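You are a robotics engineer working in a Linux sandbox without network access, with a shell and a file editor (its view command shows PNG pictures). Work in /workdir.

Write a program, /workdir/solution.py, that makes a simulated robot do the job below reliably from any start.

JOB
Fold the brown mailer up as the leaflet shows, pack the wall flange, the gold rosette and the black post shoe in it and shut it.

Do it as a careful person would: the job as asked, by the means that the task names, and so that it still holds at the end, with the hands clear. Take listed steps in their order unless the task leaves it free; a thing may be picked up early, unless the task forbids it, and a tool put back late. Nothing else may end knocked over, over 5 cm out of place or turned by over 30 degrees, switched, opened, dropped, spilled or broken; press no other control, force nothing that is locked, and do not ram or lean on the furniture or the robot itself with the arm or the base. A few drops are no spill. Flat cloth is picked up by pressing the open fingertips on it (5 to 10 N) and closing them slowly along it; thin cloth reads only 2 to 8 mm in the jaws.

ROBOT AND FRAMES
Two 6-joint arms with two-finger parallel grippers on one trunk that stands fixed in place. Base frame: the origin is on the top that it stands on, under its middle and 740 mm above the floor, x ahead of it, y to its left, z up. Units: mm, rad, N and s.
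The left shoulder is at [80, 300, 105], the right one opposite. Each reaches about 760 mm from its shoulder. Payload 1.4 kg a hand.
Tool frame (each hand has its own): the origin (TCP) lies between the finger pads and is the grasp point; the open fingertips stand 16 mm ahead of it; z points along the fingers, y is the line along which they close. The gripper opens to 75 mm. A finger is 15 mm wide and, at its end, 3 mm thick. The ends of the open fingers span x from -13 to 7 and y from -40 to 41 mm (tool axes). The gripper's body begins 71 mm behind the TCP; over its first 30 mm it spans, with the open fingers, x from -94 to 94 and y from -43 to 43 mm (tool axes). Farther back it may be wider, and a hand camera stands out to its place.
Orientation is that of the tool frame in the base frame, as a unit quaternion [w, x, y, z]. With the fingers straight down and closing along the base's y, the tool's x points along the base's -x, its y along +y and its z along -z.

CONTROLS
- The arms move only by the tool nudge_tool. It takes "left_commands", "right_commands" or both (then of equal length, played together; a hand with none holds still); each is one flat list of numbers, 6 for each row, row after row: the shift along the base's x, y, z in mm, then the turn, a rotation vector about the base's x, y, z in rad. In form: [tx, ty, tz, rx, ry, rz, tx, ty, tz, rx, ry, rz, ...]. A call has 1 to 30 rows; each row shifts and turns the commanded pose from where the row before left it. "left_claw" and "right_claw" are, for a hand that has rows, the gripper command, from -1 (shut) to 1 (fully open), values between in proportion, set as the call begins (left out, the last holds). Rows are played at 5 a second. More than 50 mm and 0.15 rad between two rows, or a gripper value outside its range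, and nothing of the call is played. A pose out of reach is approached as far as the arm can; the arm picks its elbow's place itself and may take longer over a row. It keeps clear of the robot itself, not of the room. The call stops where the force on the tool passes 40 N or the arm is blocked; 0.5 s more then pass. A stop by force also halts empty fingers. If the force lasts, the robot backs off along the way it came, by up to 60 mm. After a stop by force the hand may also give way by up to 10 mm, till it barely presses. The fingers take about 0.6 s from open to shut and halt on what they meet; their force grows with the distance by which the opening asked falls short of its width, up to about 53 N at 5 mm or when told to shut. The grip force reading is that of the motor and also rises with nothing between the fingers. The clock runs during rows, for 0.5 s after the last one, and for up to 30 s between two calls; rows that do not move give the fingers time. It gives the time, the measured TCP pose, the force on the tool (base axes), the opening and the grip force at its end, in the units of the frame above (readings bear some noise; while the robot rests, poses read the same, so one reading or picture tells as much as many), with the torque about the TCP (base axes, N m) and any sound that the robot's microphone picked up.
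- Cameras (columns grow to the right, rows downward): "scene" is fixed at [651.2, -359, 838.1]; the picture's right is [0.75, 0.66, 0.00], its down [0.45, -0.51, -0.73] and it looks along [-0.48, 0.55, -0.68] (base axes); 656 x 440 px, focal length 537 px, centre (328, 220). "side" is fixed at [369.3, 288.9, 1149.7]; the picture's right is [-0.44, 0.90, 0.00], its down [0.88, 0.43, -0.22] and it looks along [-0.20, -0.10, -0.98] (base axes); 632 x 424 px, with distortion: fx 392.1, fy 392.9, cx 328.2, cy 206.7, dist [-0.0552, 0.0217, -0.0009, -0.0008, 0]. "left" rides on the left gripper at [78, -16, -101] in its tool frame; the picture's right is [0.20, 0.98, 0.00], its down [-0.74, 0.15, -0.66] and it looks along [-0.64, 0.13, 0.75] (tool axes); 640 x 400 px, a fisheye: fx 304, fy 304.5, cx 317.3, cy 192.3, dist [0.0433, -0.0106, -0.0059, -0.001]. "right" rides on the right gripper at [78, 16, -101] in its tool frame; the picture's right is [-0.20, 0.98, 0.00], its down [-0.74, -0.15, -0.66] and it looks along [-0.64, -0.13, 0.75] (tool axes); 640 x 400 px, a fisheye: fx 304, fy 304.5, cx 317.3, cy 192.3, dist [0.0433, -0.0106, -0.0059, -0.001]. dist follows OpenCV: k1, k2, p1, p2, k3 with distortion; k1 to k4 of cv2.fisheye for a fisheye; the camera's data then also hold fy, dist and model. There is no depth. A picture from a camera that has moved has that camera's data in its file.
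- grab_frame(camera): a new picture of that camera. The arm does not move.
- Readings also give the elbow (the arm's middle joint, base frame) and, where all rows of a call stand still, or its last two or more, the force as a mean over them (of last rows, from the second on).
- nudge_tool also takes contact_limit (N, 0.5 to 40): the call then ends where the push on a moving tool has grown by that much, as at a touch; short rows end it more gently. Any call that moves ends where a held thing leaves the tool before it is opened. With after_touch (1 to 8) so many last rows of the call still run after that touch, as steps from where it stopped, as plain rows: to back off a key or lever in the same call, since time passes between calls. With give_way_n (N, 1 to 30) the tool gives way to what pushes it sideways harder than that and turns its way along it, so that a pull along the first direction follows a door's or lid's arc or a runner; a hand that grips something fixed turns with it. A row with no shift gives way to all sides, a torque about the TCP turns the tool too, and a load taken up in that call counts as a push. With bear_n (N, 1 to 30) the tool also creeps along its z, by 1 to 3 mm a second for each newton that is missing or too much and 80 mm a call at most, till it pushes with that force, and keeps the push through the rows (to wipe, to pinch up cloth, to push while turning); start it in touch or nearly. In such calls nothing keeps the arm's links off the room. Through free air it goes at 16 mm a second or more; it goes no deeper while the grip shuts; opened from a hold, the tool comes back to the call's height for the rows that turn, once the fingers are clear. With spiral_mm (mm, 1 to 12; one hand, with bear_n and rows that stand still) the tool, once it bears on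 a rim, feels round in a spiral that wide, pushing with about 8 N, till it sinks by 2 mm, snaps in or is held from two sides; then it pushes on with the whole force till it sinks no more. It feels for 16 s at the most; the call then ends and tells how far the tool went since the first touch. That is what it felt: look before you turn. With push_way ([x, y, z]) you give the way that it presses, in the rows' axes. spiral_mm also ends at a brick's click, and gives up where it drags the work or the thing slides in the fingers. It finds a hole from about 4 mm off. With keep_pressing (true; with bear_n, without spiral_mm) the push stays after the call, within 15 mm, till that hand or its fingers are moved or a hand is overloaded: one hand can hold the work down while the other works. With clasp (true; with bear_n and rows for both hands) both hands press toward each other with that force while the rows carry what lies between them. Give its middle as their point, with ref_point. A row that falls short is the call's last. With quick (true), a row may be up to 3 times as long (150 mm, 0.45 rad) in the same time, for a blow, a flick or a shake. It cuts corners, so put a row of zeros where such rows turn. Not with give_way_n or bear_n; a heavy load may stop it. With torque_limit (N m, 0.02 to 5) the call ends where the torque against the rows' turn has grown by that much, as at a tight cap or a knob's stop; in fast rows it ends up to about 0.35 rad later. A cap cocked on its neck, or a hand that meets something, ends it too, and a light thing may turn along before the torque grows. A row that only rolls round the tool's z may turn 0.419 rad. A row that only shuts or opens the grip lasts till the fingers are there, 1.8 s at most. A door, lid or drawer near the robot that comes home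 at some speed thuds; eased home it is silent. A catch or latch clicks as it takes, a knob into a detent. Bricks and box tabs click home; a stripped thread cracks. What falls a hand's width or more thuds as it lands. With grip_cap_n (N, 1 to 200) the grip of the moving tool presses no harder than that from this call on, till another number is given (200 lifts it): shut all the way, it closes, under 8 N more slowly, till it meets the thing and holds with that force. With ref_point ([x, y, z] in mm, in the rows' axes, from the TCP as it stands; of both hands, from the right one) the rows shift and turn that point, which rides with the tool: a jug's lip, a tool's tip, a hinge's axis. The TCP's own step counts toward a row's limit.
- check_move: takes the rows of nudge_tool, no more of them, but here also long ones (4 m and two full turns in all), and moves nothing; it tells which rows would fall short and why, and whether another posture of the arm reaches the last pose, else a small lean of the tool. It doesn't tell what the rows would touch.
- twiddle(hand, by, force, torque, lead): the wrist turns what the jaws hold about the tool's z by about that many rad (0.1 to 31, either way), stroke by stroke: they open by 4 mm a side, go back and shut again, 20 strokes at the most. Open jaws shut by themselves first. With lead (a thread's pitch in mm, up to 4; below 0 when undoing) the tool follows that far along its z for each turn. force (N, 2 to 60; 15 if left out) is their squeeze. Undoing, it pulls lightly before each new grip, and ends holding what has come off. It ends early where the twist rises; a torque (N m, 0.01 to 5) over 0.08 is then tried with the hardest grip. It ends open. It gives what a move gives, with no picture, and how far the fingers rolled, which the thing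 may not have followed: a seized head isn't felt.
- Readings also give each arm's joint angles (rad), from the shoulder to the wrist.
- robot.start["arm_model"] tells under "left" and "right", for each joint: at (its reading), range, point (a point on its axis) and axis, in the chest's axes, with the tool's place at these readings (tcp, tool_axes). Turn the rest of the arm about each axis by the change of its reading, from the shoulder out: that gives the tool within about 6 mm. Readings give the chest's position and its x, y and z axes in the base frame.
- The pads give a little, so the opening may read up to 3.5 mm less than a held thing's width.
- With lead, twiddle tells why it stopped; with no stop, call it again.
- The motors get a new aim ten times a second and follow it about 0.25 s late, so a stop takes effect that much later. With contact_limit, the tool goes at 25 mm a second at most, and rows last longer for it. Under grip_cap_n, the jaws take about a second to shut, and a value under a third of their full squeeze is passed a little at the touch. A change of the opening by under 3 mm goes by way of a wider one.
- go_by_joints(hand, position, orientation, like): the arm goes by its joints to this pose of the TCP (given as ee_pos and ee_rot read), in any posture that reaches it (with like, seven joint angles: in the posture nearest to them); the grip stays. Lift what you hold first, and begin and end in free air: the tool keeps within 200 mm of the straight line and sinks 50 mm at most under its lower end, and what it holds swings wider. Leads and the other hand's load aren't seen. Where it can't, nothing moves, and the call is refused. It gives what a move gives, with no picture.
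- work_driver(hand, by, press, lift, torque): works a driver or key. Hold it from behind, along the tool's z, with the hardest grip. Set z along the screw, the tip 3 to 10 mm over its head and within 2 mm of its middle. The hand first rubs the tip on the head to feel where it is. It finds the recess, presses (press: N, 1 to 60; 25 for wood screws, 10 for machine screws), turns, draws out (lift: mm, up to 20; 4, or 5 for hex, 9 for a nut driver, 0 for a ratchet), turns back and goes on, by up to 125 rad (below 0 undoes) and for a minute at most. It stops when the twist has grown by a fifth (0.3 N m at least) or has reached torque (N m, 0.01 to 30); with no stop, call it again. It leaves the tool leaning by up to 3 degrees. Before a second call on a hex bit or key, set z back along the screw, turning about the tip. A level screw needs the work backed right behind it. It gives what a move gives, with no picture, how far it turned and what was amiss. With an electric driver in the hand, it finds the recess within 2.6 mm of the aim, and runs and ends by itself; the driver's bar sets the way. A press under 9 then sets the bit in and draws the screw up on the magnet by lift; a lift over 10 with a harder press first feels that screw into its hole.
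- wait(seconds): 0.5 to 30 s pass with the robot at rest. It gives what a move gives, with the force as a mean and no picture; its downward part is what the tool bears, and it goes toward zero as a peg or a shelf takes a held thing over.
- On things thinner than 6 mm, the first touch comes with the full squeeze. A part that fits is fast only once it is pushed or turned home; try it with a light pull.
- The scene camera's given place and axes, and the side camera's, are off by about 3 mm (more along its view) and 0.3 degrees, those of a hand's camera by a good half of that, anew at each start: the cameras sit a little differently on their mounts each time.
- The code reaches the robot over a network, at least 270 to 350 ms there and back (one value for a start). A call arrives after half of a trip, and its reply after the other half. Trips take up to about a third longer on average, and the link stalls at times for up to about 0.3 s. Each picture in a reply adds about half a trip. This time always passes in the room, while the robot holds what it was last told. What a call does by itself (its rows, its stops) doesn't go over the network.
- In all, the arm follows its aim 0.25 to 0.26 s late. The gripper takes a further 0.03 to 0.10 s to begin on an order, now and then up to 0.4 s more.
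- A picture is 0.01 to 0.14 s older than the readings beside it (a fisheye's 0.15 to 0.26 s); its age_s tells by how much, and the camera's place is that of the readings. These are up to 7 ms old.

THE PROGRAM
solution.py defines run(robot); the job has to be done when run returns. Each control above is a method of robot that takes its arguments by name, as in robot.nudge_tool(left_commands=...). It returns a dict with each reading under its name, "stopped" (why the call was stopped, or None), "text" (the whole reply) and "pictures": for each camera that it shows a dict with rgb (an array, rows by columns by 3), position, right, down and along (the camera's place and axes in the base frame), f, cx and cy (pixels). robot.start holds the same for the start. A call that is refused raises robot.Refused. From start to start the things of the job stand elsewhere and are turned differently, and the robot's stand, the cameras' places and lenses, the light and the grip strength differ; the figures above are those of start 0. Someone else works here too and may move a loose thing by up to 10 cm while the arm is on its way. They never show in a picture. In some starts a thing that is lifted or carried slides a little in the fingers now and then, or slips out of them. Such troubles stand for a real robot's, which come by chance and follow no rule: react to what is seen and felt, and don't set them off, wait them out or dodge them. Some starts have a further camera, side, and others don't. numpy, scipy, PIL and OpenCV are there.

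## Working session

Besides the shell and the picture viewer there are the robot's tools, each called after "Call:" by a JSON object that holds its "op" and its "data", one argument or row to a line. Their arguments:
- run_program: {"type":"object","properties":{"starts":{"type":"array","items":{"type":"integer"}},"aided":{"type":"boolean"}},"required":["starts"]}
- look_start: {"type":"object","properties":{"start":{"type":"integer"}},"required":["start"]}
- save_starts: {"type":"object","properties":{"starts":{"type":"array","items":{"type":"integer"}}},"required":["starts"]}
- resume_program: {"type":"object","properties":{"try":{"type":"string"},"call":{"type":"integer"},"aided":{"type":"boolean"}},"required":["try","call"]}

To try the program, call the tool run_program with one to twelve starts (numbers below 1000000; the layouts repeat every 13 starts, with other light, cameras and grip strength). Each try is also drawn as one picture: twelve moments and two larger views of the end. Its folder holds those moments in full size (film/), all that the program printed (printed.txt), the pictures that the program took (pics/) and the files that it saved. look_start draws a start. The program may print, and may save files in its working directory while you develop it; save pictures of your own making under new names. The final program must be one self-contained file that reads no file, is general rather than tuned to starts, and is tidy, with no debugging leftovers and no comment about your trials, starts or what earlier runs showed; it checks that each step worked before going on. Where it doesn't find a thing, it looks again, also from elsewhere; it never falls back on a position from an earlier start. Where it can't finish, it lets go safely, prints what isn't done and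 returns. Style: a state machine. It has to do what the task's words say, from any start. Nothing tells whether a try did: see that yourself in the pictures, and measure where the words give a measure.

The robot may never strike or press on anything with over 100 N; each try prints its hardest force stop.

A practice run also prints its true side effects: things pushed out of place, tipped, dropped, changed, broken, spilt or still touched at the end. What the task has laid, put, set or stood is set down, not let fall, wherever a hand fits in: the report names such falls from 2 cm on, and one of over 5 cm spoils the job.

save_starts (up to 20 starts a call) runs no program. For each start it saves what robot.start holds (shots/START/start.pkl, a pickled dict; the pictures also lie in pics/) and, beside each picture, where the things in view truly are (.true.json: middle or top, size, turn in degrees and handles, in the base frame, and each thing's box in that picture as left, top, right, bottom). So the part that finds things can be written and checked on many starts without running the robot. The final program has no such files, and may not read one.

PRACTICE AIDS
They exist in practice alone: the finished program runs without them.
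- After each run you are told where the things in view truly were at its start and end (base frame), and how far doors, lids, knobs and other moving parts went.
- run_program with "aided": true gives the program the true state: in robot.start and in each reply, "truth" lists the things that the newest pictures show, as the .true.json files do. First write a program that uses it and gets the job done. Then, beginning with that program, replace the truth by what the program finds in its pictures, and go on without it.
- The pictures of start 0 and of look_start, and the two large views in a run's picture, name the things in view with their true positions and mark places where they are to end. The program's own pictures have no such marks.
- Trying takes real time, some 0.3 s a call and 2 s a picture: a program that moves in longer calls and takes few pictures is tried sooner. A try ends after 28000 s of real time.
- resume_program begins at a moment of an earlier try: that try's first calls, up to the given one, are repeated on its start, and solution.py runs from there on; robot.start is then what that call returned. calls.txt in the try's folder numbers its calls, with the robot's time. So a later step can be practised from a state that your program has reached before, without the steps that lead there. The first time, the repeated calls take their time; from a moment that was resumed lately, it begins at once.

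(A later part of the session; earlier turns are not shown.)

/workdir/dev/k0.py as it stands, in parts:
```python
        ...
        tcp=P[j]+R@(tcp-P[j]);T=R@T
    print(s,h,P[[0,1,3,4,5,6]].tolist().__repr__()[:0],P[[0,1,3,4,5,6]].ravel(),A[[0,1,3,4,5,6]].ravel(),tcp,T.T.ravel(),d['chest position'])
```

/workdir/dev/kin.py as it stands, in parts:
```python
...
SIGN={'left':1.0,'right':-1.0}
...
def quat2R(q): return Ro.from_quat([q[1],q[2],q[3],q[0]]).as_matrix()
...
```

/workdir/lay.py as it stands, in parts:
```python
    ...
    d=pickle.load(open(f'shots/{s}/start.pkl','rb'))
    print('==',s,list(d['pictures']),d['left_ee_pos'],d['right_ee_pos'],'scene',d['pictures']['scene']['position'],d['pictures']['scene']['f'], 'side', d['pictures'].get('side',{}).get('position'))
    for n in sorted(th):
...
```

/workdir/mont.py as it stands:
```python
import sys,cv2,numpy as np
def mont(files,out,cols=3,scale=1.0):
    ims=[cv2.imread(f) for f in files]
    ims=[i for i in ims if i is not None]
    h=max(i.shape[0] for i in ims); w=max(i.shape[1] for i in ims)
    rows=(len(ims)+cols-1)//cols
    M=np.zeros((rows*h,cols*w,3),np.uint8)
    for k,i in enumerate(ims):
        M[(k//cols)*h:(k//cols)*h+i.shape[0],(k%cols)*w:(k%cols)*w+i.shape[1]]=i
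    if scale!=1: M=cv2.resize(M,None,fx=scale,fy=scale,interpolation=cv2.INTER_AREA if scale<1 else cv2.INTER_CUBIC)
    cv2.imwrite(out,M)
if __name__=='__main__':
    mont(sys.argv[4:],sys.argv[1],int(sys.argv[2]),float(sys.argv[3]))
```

```bash
cd /workdir/dev; cat > lib0.py <<'E'
import numpy as np, pickle, cv2, json
from kin import *
np.set_printoptions(precision=1,suppress=True,linewidth=200)
DOWN=np.diag([-1.,1,-1])
LOG=open('log.txt','w')
def log(*a): print(*a,file=LOG,flush=True)
def rv(R): return Ro.from_matrix(R).as_rotvec()
def rot(v): return Ro.from_rotvec(v).as_matrix()
class Bot:
    def __init__(s,robot):
        s.r=robot; s.last=robot.start; s.n=0; s.shots=[]; s.truth={}
        if 'left_ee_pos' not in s.last: s.last=robot.wait(seconds=0.5)
        s.note(robot.start)
    def note(s,r):
        for t in r.get('truth') or []: s.truth[t['name'].replace('brown mailer ','')]=t
    def pose(s,h): return np.array(s.last[h+'_ee_pos']),quat2R(s.last[h+'_ee_rot'])
    def call(s,**k):
        r=s.r.nudge_tool(**k); s.last=r; s.n+=1
        ex={a:b for a,b in r.items() if not any(a.endswith(e) for e in('_ee_pos','_ee_rot','_ft_force','_ft_torque','_gripper_width','_grip_force','angles','_elbow','z of','position','axes','text','truth','pictures','time_s')) and b is not None}
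        for h in SIGN:
            if h+'_commands' in k: log(s.n,r['time_s'],h,r[h+'_ee_pos'],'F',r[h+'_ft_force'],'w',r[h+'_gripper_width'],ex)
        return r
    def shot(s,cam,tag=''):
        r=s.r.grab_frame(camera=cam); p=r['pictures'][cam]; s.note(r)
        s.shots.append(dict(cam=cam,tag=tag,pic=p,truth=r.get('truth'),read={k:v for k,v in s.last.items() if k not in('pictures','truth','text')}))
        pickle.dump(s.shots,open('shots.pkl','wb'))
        cv2.imwrite(f's{len(s.shots)-1:02d}_{cam}_{tag}.png',p['rgb'][:,:,::-1])
        return p
E
cat > ../solution.py <<'E'
import sys; sys.path.insert(0,'/workdir/dev')
from lib0 import *
def run(robot):
    b=Bot(robot)
    print(b.pose('left')[0])
    b.call(left_commands=[-20,-20,0,0,0,0]*5)
    for i in range(3): b.call(left_commands=[0]*6)
    for i in range(6): b.call(left_commands=[1,0,0,0,0,0])
    for i in range(6): b.call(left_commands=[0,0,1,0,0,0])
    for i in range(6): b.call(left_commands=[0,0,-1,0,0,0])
    for i in range(6): b.call(left_commands=[0,-3,0,0,0,0])
    b.call(left_commands=[0,0,-20,0,0,0]*4)
    for i in range(10): b.call(left_commands=[0,0,-4,0,0,0])
    for i in range(2): b.call(left_commands=[0]*12)
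    for i in range(6): b.call(left_commands=[0,0,4,0,0,0])
    b.call(left_commands=[0,0,20,0,0,0])
    b.call(left_commands=[0,0,-5,0,0,0]*12,contact_limit=4)
    for i in range(2): b.call(left_commands=[0]*12)
    b.call(left_commands=[0,0,20,0,0,0])
E
```

```text
(no output)
```

Call:
{"op": "run_program", "data": {
  "starts": [12],
  "aided": true
}}

```text
start 12: the program ran to its end; ended at 60 s after 52 calls; force stops 0; side effects: none; picture: runs/003_start12/film.png
truly, at the start (base frame, mm): brown mailer middle [132.0, -75.0, 2.0], turned -97.0 degrees; wall flange middle [171.0, -455.0, 24.0], turned -122.0 degrees; brown mailer inside top [136.0, -76.0, 3.0], turned -97.0 degrees; gold rosette middle [243.0, -500.0, 24.0], turned -122.0 degrees; black post shoe middle [315.0, -545.0, 23.0], turned -122.0 degrees; order board middle [243.0, -500.0, 8.0], turned -122.0 degrees; brown mailer left lid wing middle [326.0, 16.0, 2.0], turned to 0.0 degrees (shut 90.0, open 0.0); brown mailer left inner wall middle [157.0, 134.0, 2.0], turned to 0.0 degrees (shut 90.0, open 0.0); brown mailer left back ear middle [236.0, 33.0, 2.0], turned to 0.0 degrees (shut 90.0, open 0.0); brown mailer left wall top middle [152.0, 96.0, 2.0], turned to 0.0 degrees (shut 90.0, open 0.0); brown mailer left outer wall middle [148.0, 58.0, 2.0], turned to -0.0 degrees (shut 90.0, open 0.0); brown mailer right inner wall middle [108.0, -285.0, 2.0], turned to 0.0 degrees (shut 90.0, open 0.0); brown mailer right wall top middle [112.0, -247.0, 2.0], turned to 0.0 degrees (shut 90.0, open 0.0); brown mailer lid middle [314.0, -97.0, 2.0], turned to -0.0 degrees (shut 90.0, open 0.0); brown mailer tuck flap middle [400.0, -107.0, 2.0], turned to -0.0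 degrees (shut 90.0, open 0.0); leaflet middle [540.0, -106.0, 133.0], turned -89.0 degrees
truly, at the end (base frame, mm): brown mailer middle [132.0, -75.0, 2.0], turned -97.0 degrees; wall flange middle [171.0, -455.0, 24.0], turned -122.0 degrees; brown mailer inside top [136.0, -76.0, 3.0], turned -97.0 degrees; gold rosette middle [243.0, -500.0, 24.0], turned -122.0 degrees; black post shoe middle [315.0, -545.0, 23.0], turned -122.0 degrees; brown mailer left inner wall middle [157.0, 134.0, 2.0], turned to 0.0 degrees (shut 90.0, open 0.0); brown mailer left back ear middle [236.0, 33.0, 2.0], turned to 0.0 degrees (shut 90.0, open 0.0); brown mailer left lid wing middle [326.0, 16.0, 2.0], turned to 0.0 degrees (shut 90.0, open 0.0); brown mailer left wall top middle [152.0, 96.0, 2.0], turned to 0.0 degrees (shut 90.0, open 0.0); order board middle [243.0, -500.0, 8.0], turned -122.0 degrees; brown mailer left outer wall middle [148.0, 58.0, 2.0], turned to -0.0 degrees (shut 90.0, open 0.0); brown mailer lid middle [314.0, -97.0, 2.0], turned to -0.0 degrees (shut 90.0, open 0.0); brown mailer back wall middle [224.0, -86.0, 2.0], turned to -0.0 degrees (shut 90.0, open 0.0); brown mailer left front ear middle [56.0, 54.0, 2.0], turned to -0.0 degrees (shut 90.0, open 0.0); brown mailer tuck flap middle [400.0, -107.0, 2.0], turned to -0.0 degrees (shut 90.0, open 0.0); brown mailer front wall middle [41.0, -65.0, 2.0], turned to 0.0 degrees (shut 90.0, open 0.0)
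truly, parts that move: brown mailer left lid wing turns from 90 (shut) to 0 (open) degrees: 0 at the start, 0 to 0 on the way, 0 at the end; brown mailer left inner wall turns from 90 (shut) to 0 (open) degrees: 0 at the start, 0 to 0 on the way, 0 at the end; brown mailer left back ear turns from 90 (shut) to 0 (open) degrees: 0 at the start, 0 to 0 on the way, 0 at the end; brown mailer left wall top turns from 90 (shut) to 0 (open) degrees: 0 at the start, 0 to 0 on the way, 0 at the end; brown mailer left outer wall turns from 90 (shut) to 0 (open) degrees: -0 at the start, -0 to -0 on the way, -0 at the end; brown mailer right inner wall turns from 90 (shut) to 0 (open) degrees: 0 at the start, 0 to 0 on the way, 0 at the end; brown mailer right wall top turns from 90 (shut) to 0 (open) degrees: 0 at the start, 0 to 0 on the way, 0 at the end; brown mailer lid turns from 90 (shut) to 0 (open) degrees: -0 at the start, -0 to -0 on the way, -0 at the end
[398.2 296.2 112.2]
```

```bash
cd /workdir; cat runs/003*/log.txt
```

```text
1 1.7 left [298.7, 197.0, 110.9] F [2.4, -0.5, 0.9] w 75.0 {}
2 2.8 left [298.3, 197.2, 109.9] F [1.0, 0.3, 0.7] w 75.0 {'left_mean force': [0.44, 0.1, 0.35], 'right_mean force': [-0.2, 0.08, -0.18]}
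3 3.9 left [298.3, 197.2, 109.9] F [1.4, 0.2, 0.3] w 75.0 {'left_mean force': [0.77, 0.04, 0.43], 'right_mean force': [-0.3, 0.17, -0.02]}
4 4.9 left [298.3, 197.2, 109.9] F [1.4, 0.2, -0.1] w 75.0 {'left_mean force': [0.99, 0.05, 0.15], 'right_mean force': [0.09, -0.26, 0.32]}
5 6.0 left [298.4, 197.5, 109.9] F [-0.5, 1.0, -0.8] w 75.0 {}
6 7.1 left [298.3, 197.1, 109.9] F [0.2, 0.4, -0.6] w 75.0 {}
7 8.2 left [299.8, 197.0, 110.9] F [-0.4, 0.7, -0.8] w 75.0 {}
8 9.2 left [301.4, 196.7, 112.2] F [-0.4, -1.1, 0.3] w 75.0 {}
9 10.3 left [302.3, 196.5, 112.1] F [-2.3, 0.4, -1.8] w 75.0 {}
10 11.4 left [303.4, 195.8, 112.3] F [-0.7, 0.7, -0.4] w 75.0 {}
11 12.5 left [303.5, 195.9, 112.3] F [0.1, 0.0, -0.5] w 75.0 {}
12 13.5 left [303.8, 195.8, 113.2] F [-0.1, -0.2, -0.2] w 75.0 {}
13 14.6 left [304.0, 195.4, 114.9] F [-0.1, -0.1, 0.0] w 75.0 {}
14 15.7 left [303.6, 196.4, 115.1] F [-2.1, 1.2, -2.0] w 75.0 {}
15 16.8 left [304.3, 195.2, 116.8] F [-0.6, 0.3, -0.2] w 75.0 {}
16 17.9 left [304.6, 195.0, 117.4] F [-0.8, -0.4, 0.1] w 75.0 {}
17 19.0 left [304.7, 195.0, 117.4] F [-0.4, 0.8, 0.5] w 75.0 {}
18 20.1 left [305.0, 195.0, 117.1] F [0.2, 0.5, 0.6] w 75.0 {}
19 21.2 left [304.5, 195.3, 116.7] F [0.5, 0.5, 1.0] w 75.0 {}
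20 22.3 left [303.0, 196.0, 115.0] F [-1.8, 0.8, -0.6] w 75.0 {}
21 23.4 left [303.8, 195.6, 114.8] F [-0.1, -0.5, -0.2] w 75.0 {}
22 24.4 left [303.6, 195.2, 113.8] F [2.5, -0.9, 0.0] w 75.0 {}
23 25.5 left [303.2, 194.1, 113.4] F [-0.5, 0.4, 0.2] w 75.0 {}
24 26.6 left [302.4, 190.9, 112.3] F [0.1, 0.9, -0.9] w 75.0 {}
25 27.6 left [302.6, 188.3, 112.4] F [-0.4, 0.1, -0.4] w 75.0 {}
26 28.7 left [301.8, 185.5, 112.1] F [-0.4, 0.9, 0.5] w 75.0 {}
27 29.9 left [302.4, 181.5, 112.2] F [-0.6, -0.1, -0.1] w 75.0 {}
28 31.0 left [302.8, 178.6, 111.3] F [-1.9, 0.2, -0.5] w 75.0 {}
29 32.7 left [303.7, 177.7, 32.9] F [2.3, -0.3, 0.1] w 75.0 {}
30 33.7 left [304.2, 178.2, 29.5] F [-0.4, -0.3, -0.1] w 75.0 {}
31 34.8 left [303.5, 177.8, 25.9] F [-0.1, -0.2, 0.8] w 75.0 {}
32 35.9 left [303.6, 178.1, 21.8] F [0.3, -0.6, -0.4] w 75.0 {}
33 37.0 left [303.9, 178.1, 17.7] F [0.4, -0.2, -0.1] w 75.0 {}
34 38.0 left [304.8, 178.1, 16.5] F [-1.1, -0.6, 4.5] w 75.0 {}
35 39.1 left [304.8, 178.2, 16.3] F [-0.6, -1.0, 6.6] w 75.0 {}
36 40.2 left [304.8, 178.1, 16.1] F [0.0, -1.0, 11.0] w 74.9 {}
37 41.3 left [304.7, 178.3, 16.0] F [0.7, -1.3, 12.6] w 74.9 {}
38 42.4 left [304.5, 177.6, 15.9] F [1.6, -2.5, 15.5] w 74.9 {}
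39 43.5 left [304.5, 177.7, 15.7] F [2.1, -1.6, 19.1] w 74.9 {}
40 44.8 left [304.4, 177.7, 15.7] F [3.4, -2.4, 18.0] w 74.9 {'left_mean force': [2.46, -1.48, 18.24], 'right_mean force': [-0.2, 0.02, 0.03]}
41 46.1 left [304.4, 177.7, 15.7] F [3.0, -1.2, 17.4] w 74.9 {'left_mean force': [2.33, -1.7, 17.94], 'right_mean force': [-0.08, 0.44, 0.01]}
42 47.1 left [304.7, 178.4, 16.2] F [1.5, -1.6, 12.9] w 74.9 {}
43 48.2 left [304.5, 177.7, 16.1] F [1.5, -0.4, 11.7] w 74.9 {}
44 49.3 left [304.4, 177.6, 16.4] F [2.4, -1.1, 9.9] w 74.9 {}
45 50.4 left [304.4, 177.5, 16.5] F [0.8, -0.5, 6.3] w 75.0 {}
46 51.5 left [304.3, 177.9, 16.6] F [0.2, -0.5, 2.7] w 75.0 {}
47 52.6 left [303.9, 178.8, 17.1] F [-0.2, -0.3, -0.7] w 75.0 {}
48 53.6 left [303.0, 178.2, 33.3] F [-0.1, -0.2, 0.5] w 75.0 {}
49 55.8 left [302.8, 178.3, 17.1] F [0.5, 0.5, 0.0] w 75.0 {'stopped': "stopped in row 6 (left hand): the force on the tool changed by as much as was asked; the commanded pose now lies on the row's line, as far along as the tool got", 'stopped in row 6 (left hand)': "the force on the tool changed by as much as was asked; the commanded pose now lies on the row's line, as far along as the tool got"}
50 57.1 left [302.9, 178.3, 17.0] F [-0.5, 0.6, 0.2] w 75.0 {'left_mean force': [-0.05, 0.24, 0.52], 'right_mean force': [-0.15, 0.06, -0.09]}
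51 58.4 left [302.9, 178.3, 17.0] F [-0.1, -0.2, -0.1] w 75.0 {'left_mean force': [0.0, -0.01, 0.08], 'right_mean force': [0.03, -0.18, 0.08]}
52 59.4 left [303.1, 178.6, 33.3] F [0.6, 0.2, -1.0] w 75.0 {}
```

```bash
cd /workdir/dev; cat >> lib0.py <<'E'

def tool(yaw,tilt=0,lean=0):
    """fingers down, camera looking along azimuth yaw(deg); tilt>0 swings the fingertips forward (away from camera); lean about forward axis"""
    return rz(np.radians(yaw))@ry(-np.radians(tilt))@rx(np.radians(lean))@DOWN
def line(a,b,step=40,turn=0.14,n=None):
    (p0,R0),(p1,R1)=a,b; p1=np.asarray(p1,float); w=rv(R1@R0.T)
    n=n or max(1,int(np.ceil(max(np.linalg.norm(p1-p0)/step,np.linalg.norm(w)/turn))))
    return [(p0+(p1-p0)*k/n,rot(w*k/n)@R0) for k in range(1,n+1)]
def jline(h,a,b,step=40,turn=0.14):
    q0,m0=ik(h,*a); q1,m1=ik(h,*b)
    assert q1 is not None and m1>-0.01,('unreach',h,b[0],q1,m1)
    for n in range(1,200):
        P=[a]+[fk(h,q0+(q1-q0)*k/n) for k in range(1,n+1)]
        if all(np.linalg.norm(u[0]-v[0])<step and np.linalg.norm(rv(u[1]@v[1].T))<turn for u,v in zip(P,P[1:])): return P[1:]
class Bot(Bot):
    def __init__(s,robot):
        super().__init__(robot); s.cmd={h:s.pose(h) for h in SIGN}
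    def play(s,paths,claw=None,**k):
        n=max(len(p) for p in paths.values())
        paths={h:list(p)+[p[-1]]*(n-len(p)) for h,p in paths.items()}
        for h,p in paths.items():
            m=[ik(h,*u) for u in p]; i=int(np.argmin([x[1] for x in m]))
            if m[i][1]<0: log('!! IK',h,i,p[i][0],m[i])
        for i in range(0,n,30):
            a={}
            for h,p in paths.items():
                rows=[]; c=s.cmd[h]
                for u in p[i:i+30]:
                    rows+=list(u[0]-c[0])+list(rv(u[1]@c[1].T)); c=u
                a[h+'_commands']=[float(x) for x in rows]; s.cmd[h]=c
                if claw and h in claw: a[h+'_claw']=claw[h]
            r=s.call(**a,**k)
            short=any('out of reach' in x for x in r)
            if r['stopped'] or short or 'bear_n' in k or 'give_way_n' in k:
                for h in paths:
                    if r['stopped'] or not short or any(x.startswith(h) and 'out of reach' in x for x in r): s.cmd[h]=s.pose(h)
                if r['stopped']: return r
        return r
    def go(s,h,p,R=None,claw=None,step=40,turn=0.14,joint=False,**k):
        R=s.cmd[h][1] if R is None else R; g=(np.array(p,float),R)
        P=jline(h,s.cmd[h],g,step,turn) if joint else line(s.cmd[h],g,step,turn)
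        return s.play({h:P},None if claw is None else {h:claw},**k)
    def by(s,h,d,**k): return s.go(h,s.cmd[h][0]+np.array(d,float),**k)
    def claw(s,h,c,**k): return s.play({h:[s.cmd[h]]*2},{h:c},**k)
E
cat > ../solution.py <<'E'
import sys; sys.path.insert(0,'/workdir/dev')
from lib0 import *
def run(robot):
    b=Bot(robot)
    L,R='left','right'
    b.go(L,[230,120,150],tool(-70),joint=True); b.shot(L,'a')
    b.go(L,[160,30,130],tool(-70),joint=True); b.shot(L,'b')
    b.go(L,[200,-40,110],tool(0),joint=True); b.shot(L,'c')
    b.go(L,[320,-60,110],tool(-10,15),joint=True); b.shot(L,'d')
    b.go(L,[180,170,110],tool(-90),joint=True); b.shot(L,'e')
    b.go(L,[330,100,110],tool(-90),joint=True); b.shot(L,'f')
    # look at the other gripper
    b.go(L,[300,200,200],tool(-60,40),joint=True)
    b.go(R,[280,-200,130],tool(60),joint=True)
    b.go(R,[300,0,60],tool(50),joint=True)
    b.go(L,[310,110,100],tool(-90,45),joint=True); b.shot(L,'g')
    b.go(R,[300,0,60],tool(0),joint=True,claw=-1); b.shot(L,'h')
    b.go(R,[300,0,60],tool(0),joint=True,claw=1); b.claw(R,1); b.shot(L,'i')
    b.go(R,[300,0,60],tool(90),joint=True); b.shot(L,'j')
    b.go(R,[300,0,60],tool(90),joint=True,claw=-1); b.claw(R,-1); b.shot(L,'k')
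E
```

```text
(no output)
```

Call:
{"op": "run_program", "data": {
  "starts": [12],
  "aided": true
}}

```text
start 12: the program ran to its end; ended at 41 s after 27 calls; force stops 0; side effects: none; picture: runs/004_start12/film.png
truly, at the start (base frame, mm): brown mailer middle [132.0, -75.0, 2.0], turned -97.0 degrees; wall flange middle [171.0, -455.0, 24.0], turned -122.0 degrees; brown mailer inside top [136.0, -76.0, 3.0], turned -97.0 degrees; gold rosette middle [243.0, -500.0, 24.0], turned -122.0 degrees; black post shoe middle [315.0, -545.0, 23.0], turned -122.0 degrees; order board middle [243.0, -500.0, 8.0], turned -122.0 degrees; brown mailer left lid wing middle [326.0, 16.0, 2.0], turned to 0.0 degrees (shut 90.0, open 0.0); brown mailer left inner wall middle [157.0, 134.0, 2.0], turned to 0.0 degrees (shut 90.0, open 0.0); brown mailer left back ear middle [236.0, 33.0, 2.0], turned to 0.0 degrees (shut 90.0, open 0.0); brown mailer left wall top middle [152.0, 96.0, 2.0], turned to 0.0 degrees (shut 90.0, open 0.0); brown mailer left outer wall middle [148.0, 58.0, 2.0], turned to -0.0 degrees (shut 90.0, open 0.0); brown mailer right inner wall middle [108.0, -285.0, 2.0], turned to 0.0 degrees (shut 90.0, open 0.0); brown mailer right wall top middle [112.0, -247.0, 2.0], turned to 0.0 degrees (shut 90.0, open 0.0); brown mailer lid middle [314.0, -97.0, 2.0], turned to -0.0 degrees (shut 90.0, open 0.0); brown mailer tuck flap middle [400.0, -107.0, 2.0], turned to -0.0 degrees (shut 90.0, open 0.0); leaflet middle [540.0, -106.0, 133.0], turned -89.0 degrees
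truly, at the end (base frame, mm): brown mailer middle [132.0, -75.0, 2.0], turned -97.0 degrees; wall flange middle [171.0, -455.0, 24.0], turned -122.0 degrees; brown mailer inside top [136.0, -76.0, 3.0], turned -97.0 degrees; gold rosette middle [243.0, -500.0, 24.0], turned -122.0 degrees; black post shoe middle [315.0, -545.0, 23.0], turned -122.0 degrees; brown mailer left lid wing middle [326.0, 16.0, 2.0], turned to 0.0 degrees (shut 90.0, open 0.0); brown mailer left back ear middle [236.0, 33.0, 2.0], turned to 0.0 degrees (shut 90.0, open 0.0); brown mailer lid middle [314.0, -97.0, 2.0], turned to -0.0 degrees (shut 90.0, open 0.0); brown mailer back wall middle [224.0, -86.0, 2.0], turned to -0.0 degrees (shut 90.0, open 0.0); brown mailer tuck flap middle [400.0, -107.0, 2.0], turned to -0.0 degrees (shut 90.0, open 0.0); brown mailer left outer wall middle [148.0, 58.0, 2.0], turned to -0.0 degrees (shut 90.0, open 0.0); brown mailer left wall top middle [152.0, 96.0, 2.0], turned to 0.0 degrees (shut 90.0, open 0.0); brown mailer left inner wall middle [157.0, 134.0, 2.0], turned to 0.0 degrees (shut 90.0, open 0.0); brown mailer right lid wing middle [300.0, -209.0, 2.0], turned to 0.0 degrees (shut 90.0, open 0.0); brown mailer right back ear middle [208.0, -205.0, 2.0], turned to 0.0 degrees (shut 90.0, open 0.0); brown mailer left front ear middle [56.0, 54.0, 2.0], turned to -0.0 degrees (shut 90.0, open 0.0)
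truly, parts that move: brown mailer left lid wing turns from 90 (shut) to 0 (open) degrees: 0 at the start, 0 to 0 on the way, 0 at the end; brown mailer left inner wall turns from 90 (shut) to 0 (open) degrees: 0 at the start, 0 to 0 on the way, 0 at the end; brown mailer left back ear turns from 90 (shut) to 0 (open) degrees: 0 at the start, 0 to 0 on the way, 0 at the end; brown mailer left wall top turns from 90 (shut) to 0 (open) degrees: 0 at the start, 0 to 0 on the way, 0 at the end; brown mailer left outer wall turns from 90 (shut) to 0 (open) degrees: -0 at the start, -0 to -0 on the way, -0 at the end; brown mailer right inner wall turns from 90 (shut) to 0 (open) degrees: 0 at the start, 0 to 0 on the way, 0 at the end; brown mailer right wall top turns from 90 (shut) to 0 (open) degrees: 0 at the start, 0 to 0 on the way, 0 at the end; brown mailer lid turns from 90 (shut) to 0 (open) degrees: -0 at the start, -0 to -0 on the way, -0 at the end
```

```bash
cd /workdir; cat runs/004*/log.txt | cut -c1-400; python3 mont.py v/a.png 3 1 runs/004*/s??_*.png
```

```text
1 2.5 left [231.3, 119.7, 149.6] F [0.2, 0.3, -0.1] w 75.0 {}
2 4.8 left [157.3, 35.3, 132.1] F [-0.8, 1.4, -0.6] w 75.0 {}
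3 8.0 left [199.0, -41.1, 110.7] F [1.4, -2.2, 1.0] w 75.0 {}
4 10.3 left [319.5, -56.8, 110.6] F [-3.0, 3.5, -2.3] w 75.0 {}
5 13.9 left [181.9, 169.9, 110.7] F [0.9, -2.2, 1.5] w 75.0 {}
6 16.4 left [330.6, 102.7, 109.8] F [-1.6, 1.0, 0.0] w 75.0 {}
7 19.3 left [301.4, 200.1, 200.0] F [0.7, 0.2, 1.0] w 75.0 {}
8 23.1 right [280.6, -198.0, 129.5] F [0.7, 0.8, 0.4] w 74.9 {}
9 25.2 right [301.1, -2.4, 59.3] F [-0.2, -0.9, -0.1] w 74.9 {}
10 26.7 left [316.3, 147.6, 144.5] F [0.8, 0.3, 1.1] w 75.0 {'left hand out of reach, approached as far as the arm can': 'row 3 (row 3: the arm would meet the other arm; short by 23.0 mm and 0.087 rad)'}
11 29.7 right [300.3, 0.0, 58.9] F [2.5, 2.7, 0.0] w 0.0 {}
12 31.8 right [300.5, 0.4, 60.1] F [0.4, 1.4, 1.0] w 74.5 {'left_mean force': [0.05, 0.03, 0.65], 'right_mean force': [0.98, 1.41, 0.28]}
13 33.1 right [300.2, 0.4, 59.9] F [0.3, 0.8, 0.2] w 74.5 {'left_mean force': [0.21, 0.22, 0.29], 'right_mean force': [0.38, 0.55, 0.36]}
14 36.9 right [300.5, -1.1, 61.2] F [0.4, 2.0, 0.0] w 74.5 {}
15 39.0 right [300.8, -1.1, 61.1] F [-0.3, -0.9, 0.2] w 0.0 {'left_mean force': [0.11, 0.19, 0.33], 'right_mean force': [-0.56, -1.11, -0.16]}
16 40.2 right [300.8, -1.1, 61.1] F [-0.5, -1.0, -0.3] w 0.0 {'left_mean force': [0.14, 0.24, 0.54], 'right_mean force': [-0.18, -0.57, -0.16]}
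```

View /workdir/v/a.png

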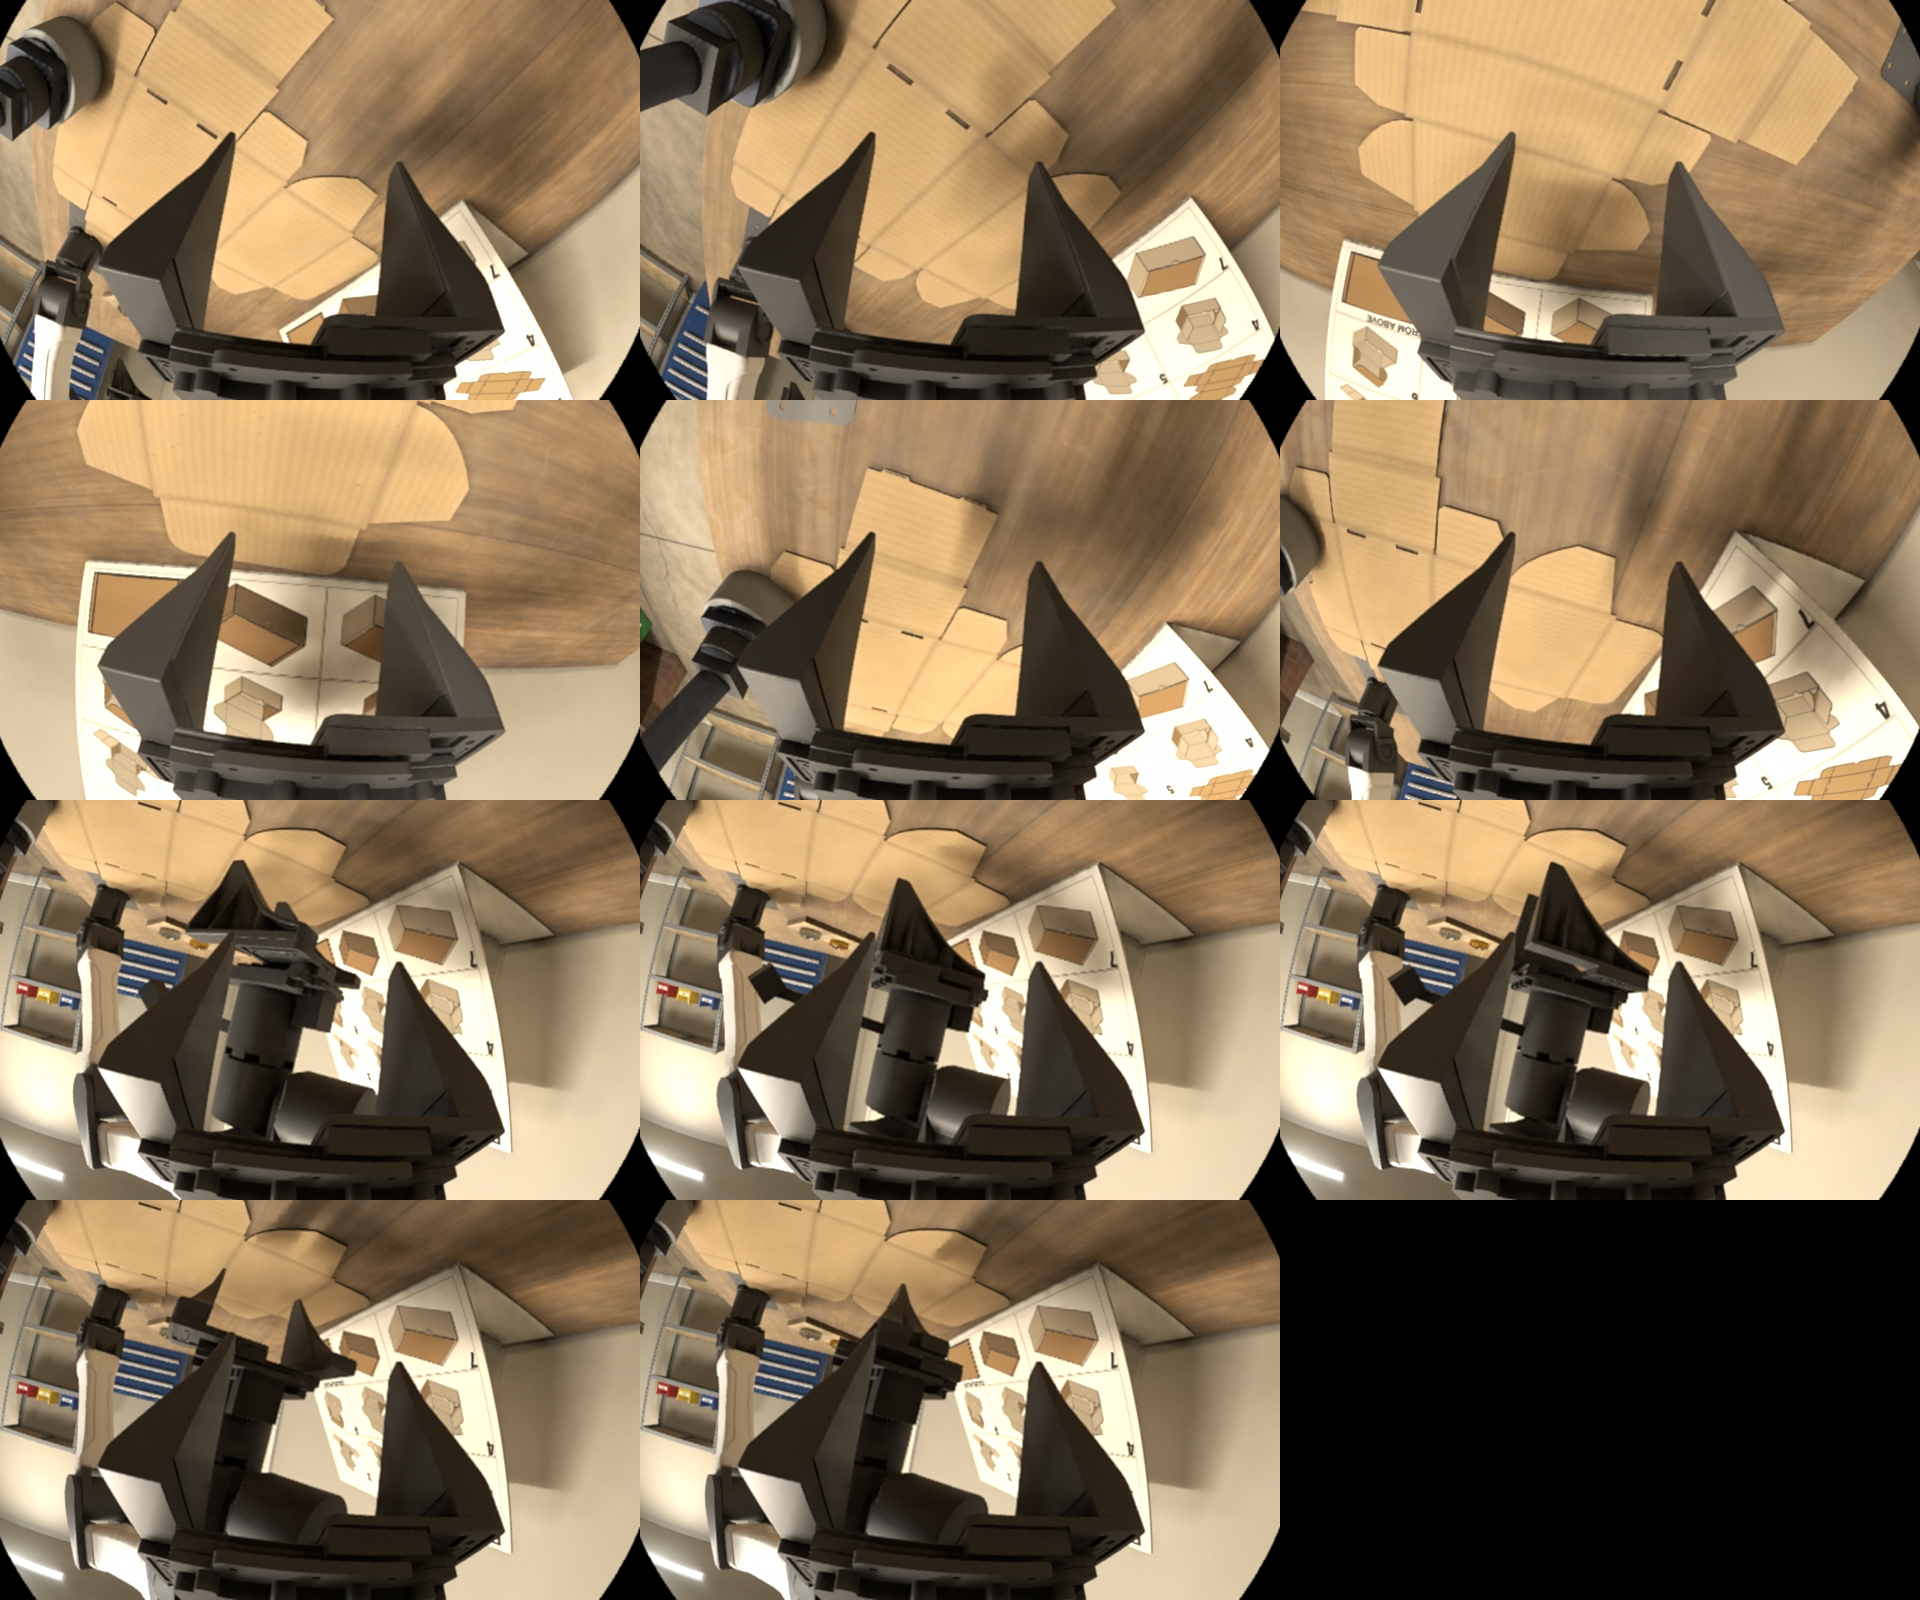

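```bash
cd /workdir/dev; cat > cam.py <<'E'
import numpy as np, cv2
def camR(p): return np.array([p['right'],p['down'],p['along']],float)
def lens(p,c):
    """camera-frame points -> pixels"""
    c=np.asarray(c,float); x,y,z=c[...,0],c[...,1],c[...,2]
    fy=p.get('fy',p['f']); d=p.get('dist')
    if p.get('model')=='fisheye':
        r=np.hypot(x,y)+1e-9; t=np.arctan2(r,z); t2=t*t
        k=t*(1+t2*(d[0]+t2*(d[1]+t2*(d[2]+t2*d[3]))))/r
        k=np.where(t>1.35,1e3,k)
        u,v=x*k,y*k
    else:
        z=np.where(z<1,1e-3,z); u,v=x/z,y/z
        if d is not None:
            r2=np.minimum(u*u+v*v,2.0); k=1+r2*(d[0]+r2*(d[1]+r2*d[4]))
            u,v=u*k+2*d[2]*u*v+d[3]*(r2+2*u*u),v*k+d[2]*(r2+2*v*v)+2*d[3]*u*v
    return np.stack([p['f']*u+p['cx'],fy*v+p['cy']],-1)
def project(p,X): return lens(p,(np.asarray(X,float)-p['position'])@camR(p).T)
def ray(p,uv):
    uv=np.asarray(uv,float); fy=p.get('fy',p['f']); d=p.get('dist')
    a=np.stack([(uv[...,0]-p['cx'])/p['f'],(uv[...,1]-p['cy'])/fy],-1)
    if p.get('model')=='fisheye':
        r=np.linalg.norm(a,axis=-1)+1e-12; t=r.copy()
        for _ in range(12):
            t2=t*t; t=r/(1+t2*(d[0]+t2*(d[1]+t2*(d[2]+t2*d[3]))))
        c=np.concatenate([a*(np.sin(t)/r)[...,None],np.cos(t)[...,None]],-1)
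    else:
        c=np.concatenate([a,np.ones_like(a[...,:1])],-1)
        if d is not None:
            for _ in range(8):
                e=lens(p,c*1000)-uv; c[...,0]-=e[...,0]/p['f']; c[...,1]-=e[...,1]/fy
        c/=np.linalg.norm(c,axis=-1,keepdims=True)
    return c@camR(p)
def onplane(p,uv,z):
    r=ray(p,uv); return p['position']+r*((z-p['position'][2])/r[...,2:3])
def ortho(p,o,ex,ey,xs,ys):
    X=np.asarray(o,float)+xs[None,:,None]*np.asarray(ex,float)+ys[:,None,None]*np.asarray(ey,float)
    uv=project(p,X).astype(np.float32)
    return cv2.remap(p['rgb'],uv[...,0],uv[...,1],cv2.INTER_CUBIC)
E
cat > t1.py <<'E'
import pickle,json,glob
from cam import *
S=pickle.load(open(glob.glob('../runs/004*/shots.pkl')[0],'rb'))
ims=[]
for i in (6,7,8,9,10):
    im=S[i]['pic']['rgb'][30:330,120:420,::-1].astype(float)/255
    ims.append(cv2.resize((im**0.45*255).astype(np.uint8),None,fx=2.2,fy=2.2,interpolation=cv2.INTER_CUBIC))
cv2.imwrite('../v/a.png',np.vstack([np.hstack(ims[:3]),np.hstack(ims[3:]+[ims[0]*0])]))
# average of rectified side/scene views in blank frame
acc=[]
for s in range(13):
    d=pickle.load(open(f'../shots/{s}/start.pkl','rb'))
    t=[t for t in json.load(open(f'../shots/{s}/pics/000_scene.true.json'))['things'] if t['name']=='brown mailer'][0]
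    a=np.radians(t['yaw']); ex=np.array([np.cos(a),np.sin(a),0]); ey=np.array([-np.sin(a),np.cos(a),0])
    for c in('scene','side'):
        acc.append(ortho(d['pictures'][c],[*t['centre'][:2],3],ex,ey,np.arange(-280,280,.5),np.arange(320,-160,-.5)))
m=np.median(np.array(acc),0).astype(np.uint8)[:,:,::-1].copy()
cv2.imwrite('../v/b.png',m)
# panel pivots in the blank frame
P={}
for s in range(13):
    th={}
    for f in glob.glob(f'../shots/{s}/pics/*.true.json'):
        for t in json.load(open(f))['things']: th[t['name']]=t
    t=th['brown mailer']; a=np.radians(t['yaw']); c=np.array(t['centre'][:2])
    R=np.array([[np.cos(a),np.sin(a)],[-np.sin(a),np.cos(a)]])
    for n,u in th.items():
        if 'pivot' in u: P.setdefault(n,[]).append(np.r_[R@(u['pivot'][:2]-c),R@(u['centre'][:2]-c),R@u['axis'][:2],R@(u.get('handles',[u['pivot']])[0][:2]-c)])
for n in sorted(P): print(n,len(P[n]),np.round(np.mean(P[n],0),1))
E
python3 t1.py
```

```text
brown mailer back wall 10 [-0.3 56.3 -0.3 92.   1.  -0.  -0.3 56.3]
brown mailer front wall 9 [  0.  -56.5   0.  -91.8  -1.    0.    0.  -56.5]
brown mailer left back ear 3 [ -95.3   92.3 -120.4   89.8   -0.     1.  -139.8   86.2]
brown mailer left front ear 9 [ -94.8  -92.8 -119.9  -90.7    0.     1.  -139.3  -86.8]
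brown mailer left inner wall 11 [-176.    -0.4 -210.9   -0.4    0.     1.  -238.4   -0.6]
brown mailer left lid wing 4 [ -87.8  180.4 -113.9  181.5   -0.     1.  -142.   191.9]
brown mailer left outer wall 10 [-9.820e+01 -1.000e-01 -1.339e+02 -2.000e-01  0.000e+00  1.000e+00
 -9.820e+01 -1.000e-01]
brown mailer left wall top 9 [-1.691e+02 -1.000e-01 -1.726e+02 -2.000e-01  0.000e+00  1.000e+00
 -1.691e+02 -1.000e-01]
brown mailer lid 4 [ -0.7 127.5  -0.8 182.5   1.    0.   -0.7 127.5]
brown mailer right back ear 10 [ 94.9  92.8 120.1  90.8  -0.   -1.  139.3  86.7]
brown mailer right front ear 9 [ 94.9 -92.7 120.2 -90.6  -0.   -1.  139.5 -86.8]
brown mailer right inner wall 12 [ 1.761e+02  3.000e-01  2.110e+02  2.000e-01 -0.000e+00 -1.000e+00
  2.385e+02  4.000e-01]
brown mailer right lid wing 5 [ 86.2 181.  112.5 182.4   0.   -1.  139.9 193.2]
brown mailer right outer wall 10 [ 9.820e+01 -1.000e-01  1.339e+02 -0.000e+00 -0.000e+00 -1.000e+00
  9.820e+01 -1.000e-01]
brown mailer right wall top 12 [ 1.693e+02  3.000e-01  1.728e+02  1.000e-01 -0.000e+00 -1.000e+00
  1.693e+02  3.000e-01]
brown mailer tuck flap 4 [ -1.  237.2  -1.1 269.2   1.    0.   -1.3 293.2]
```

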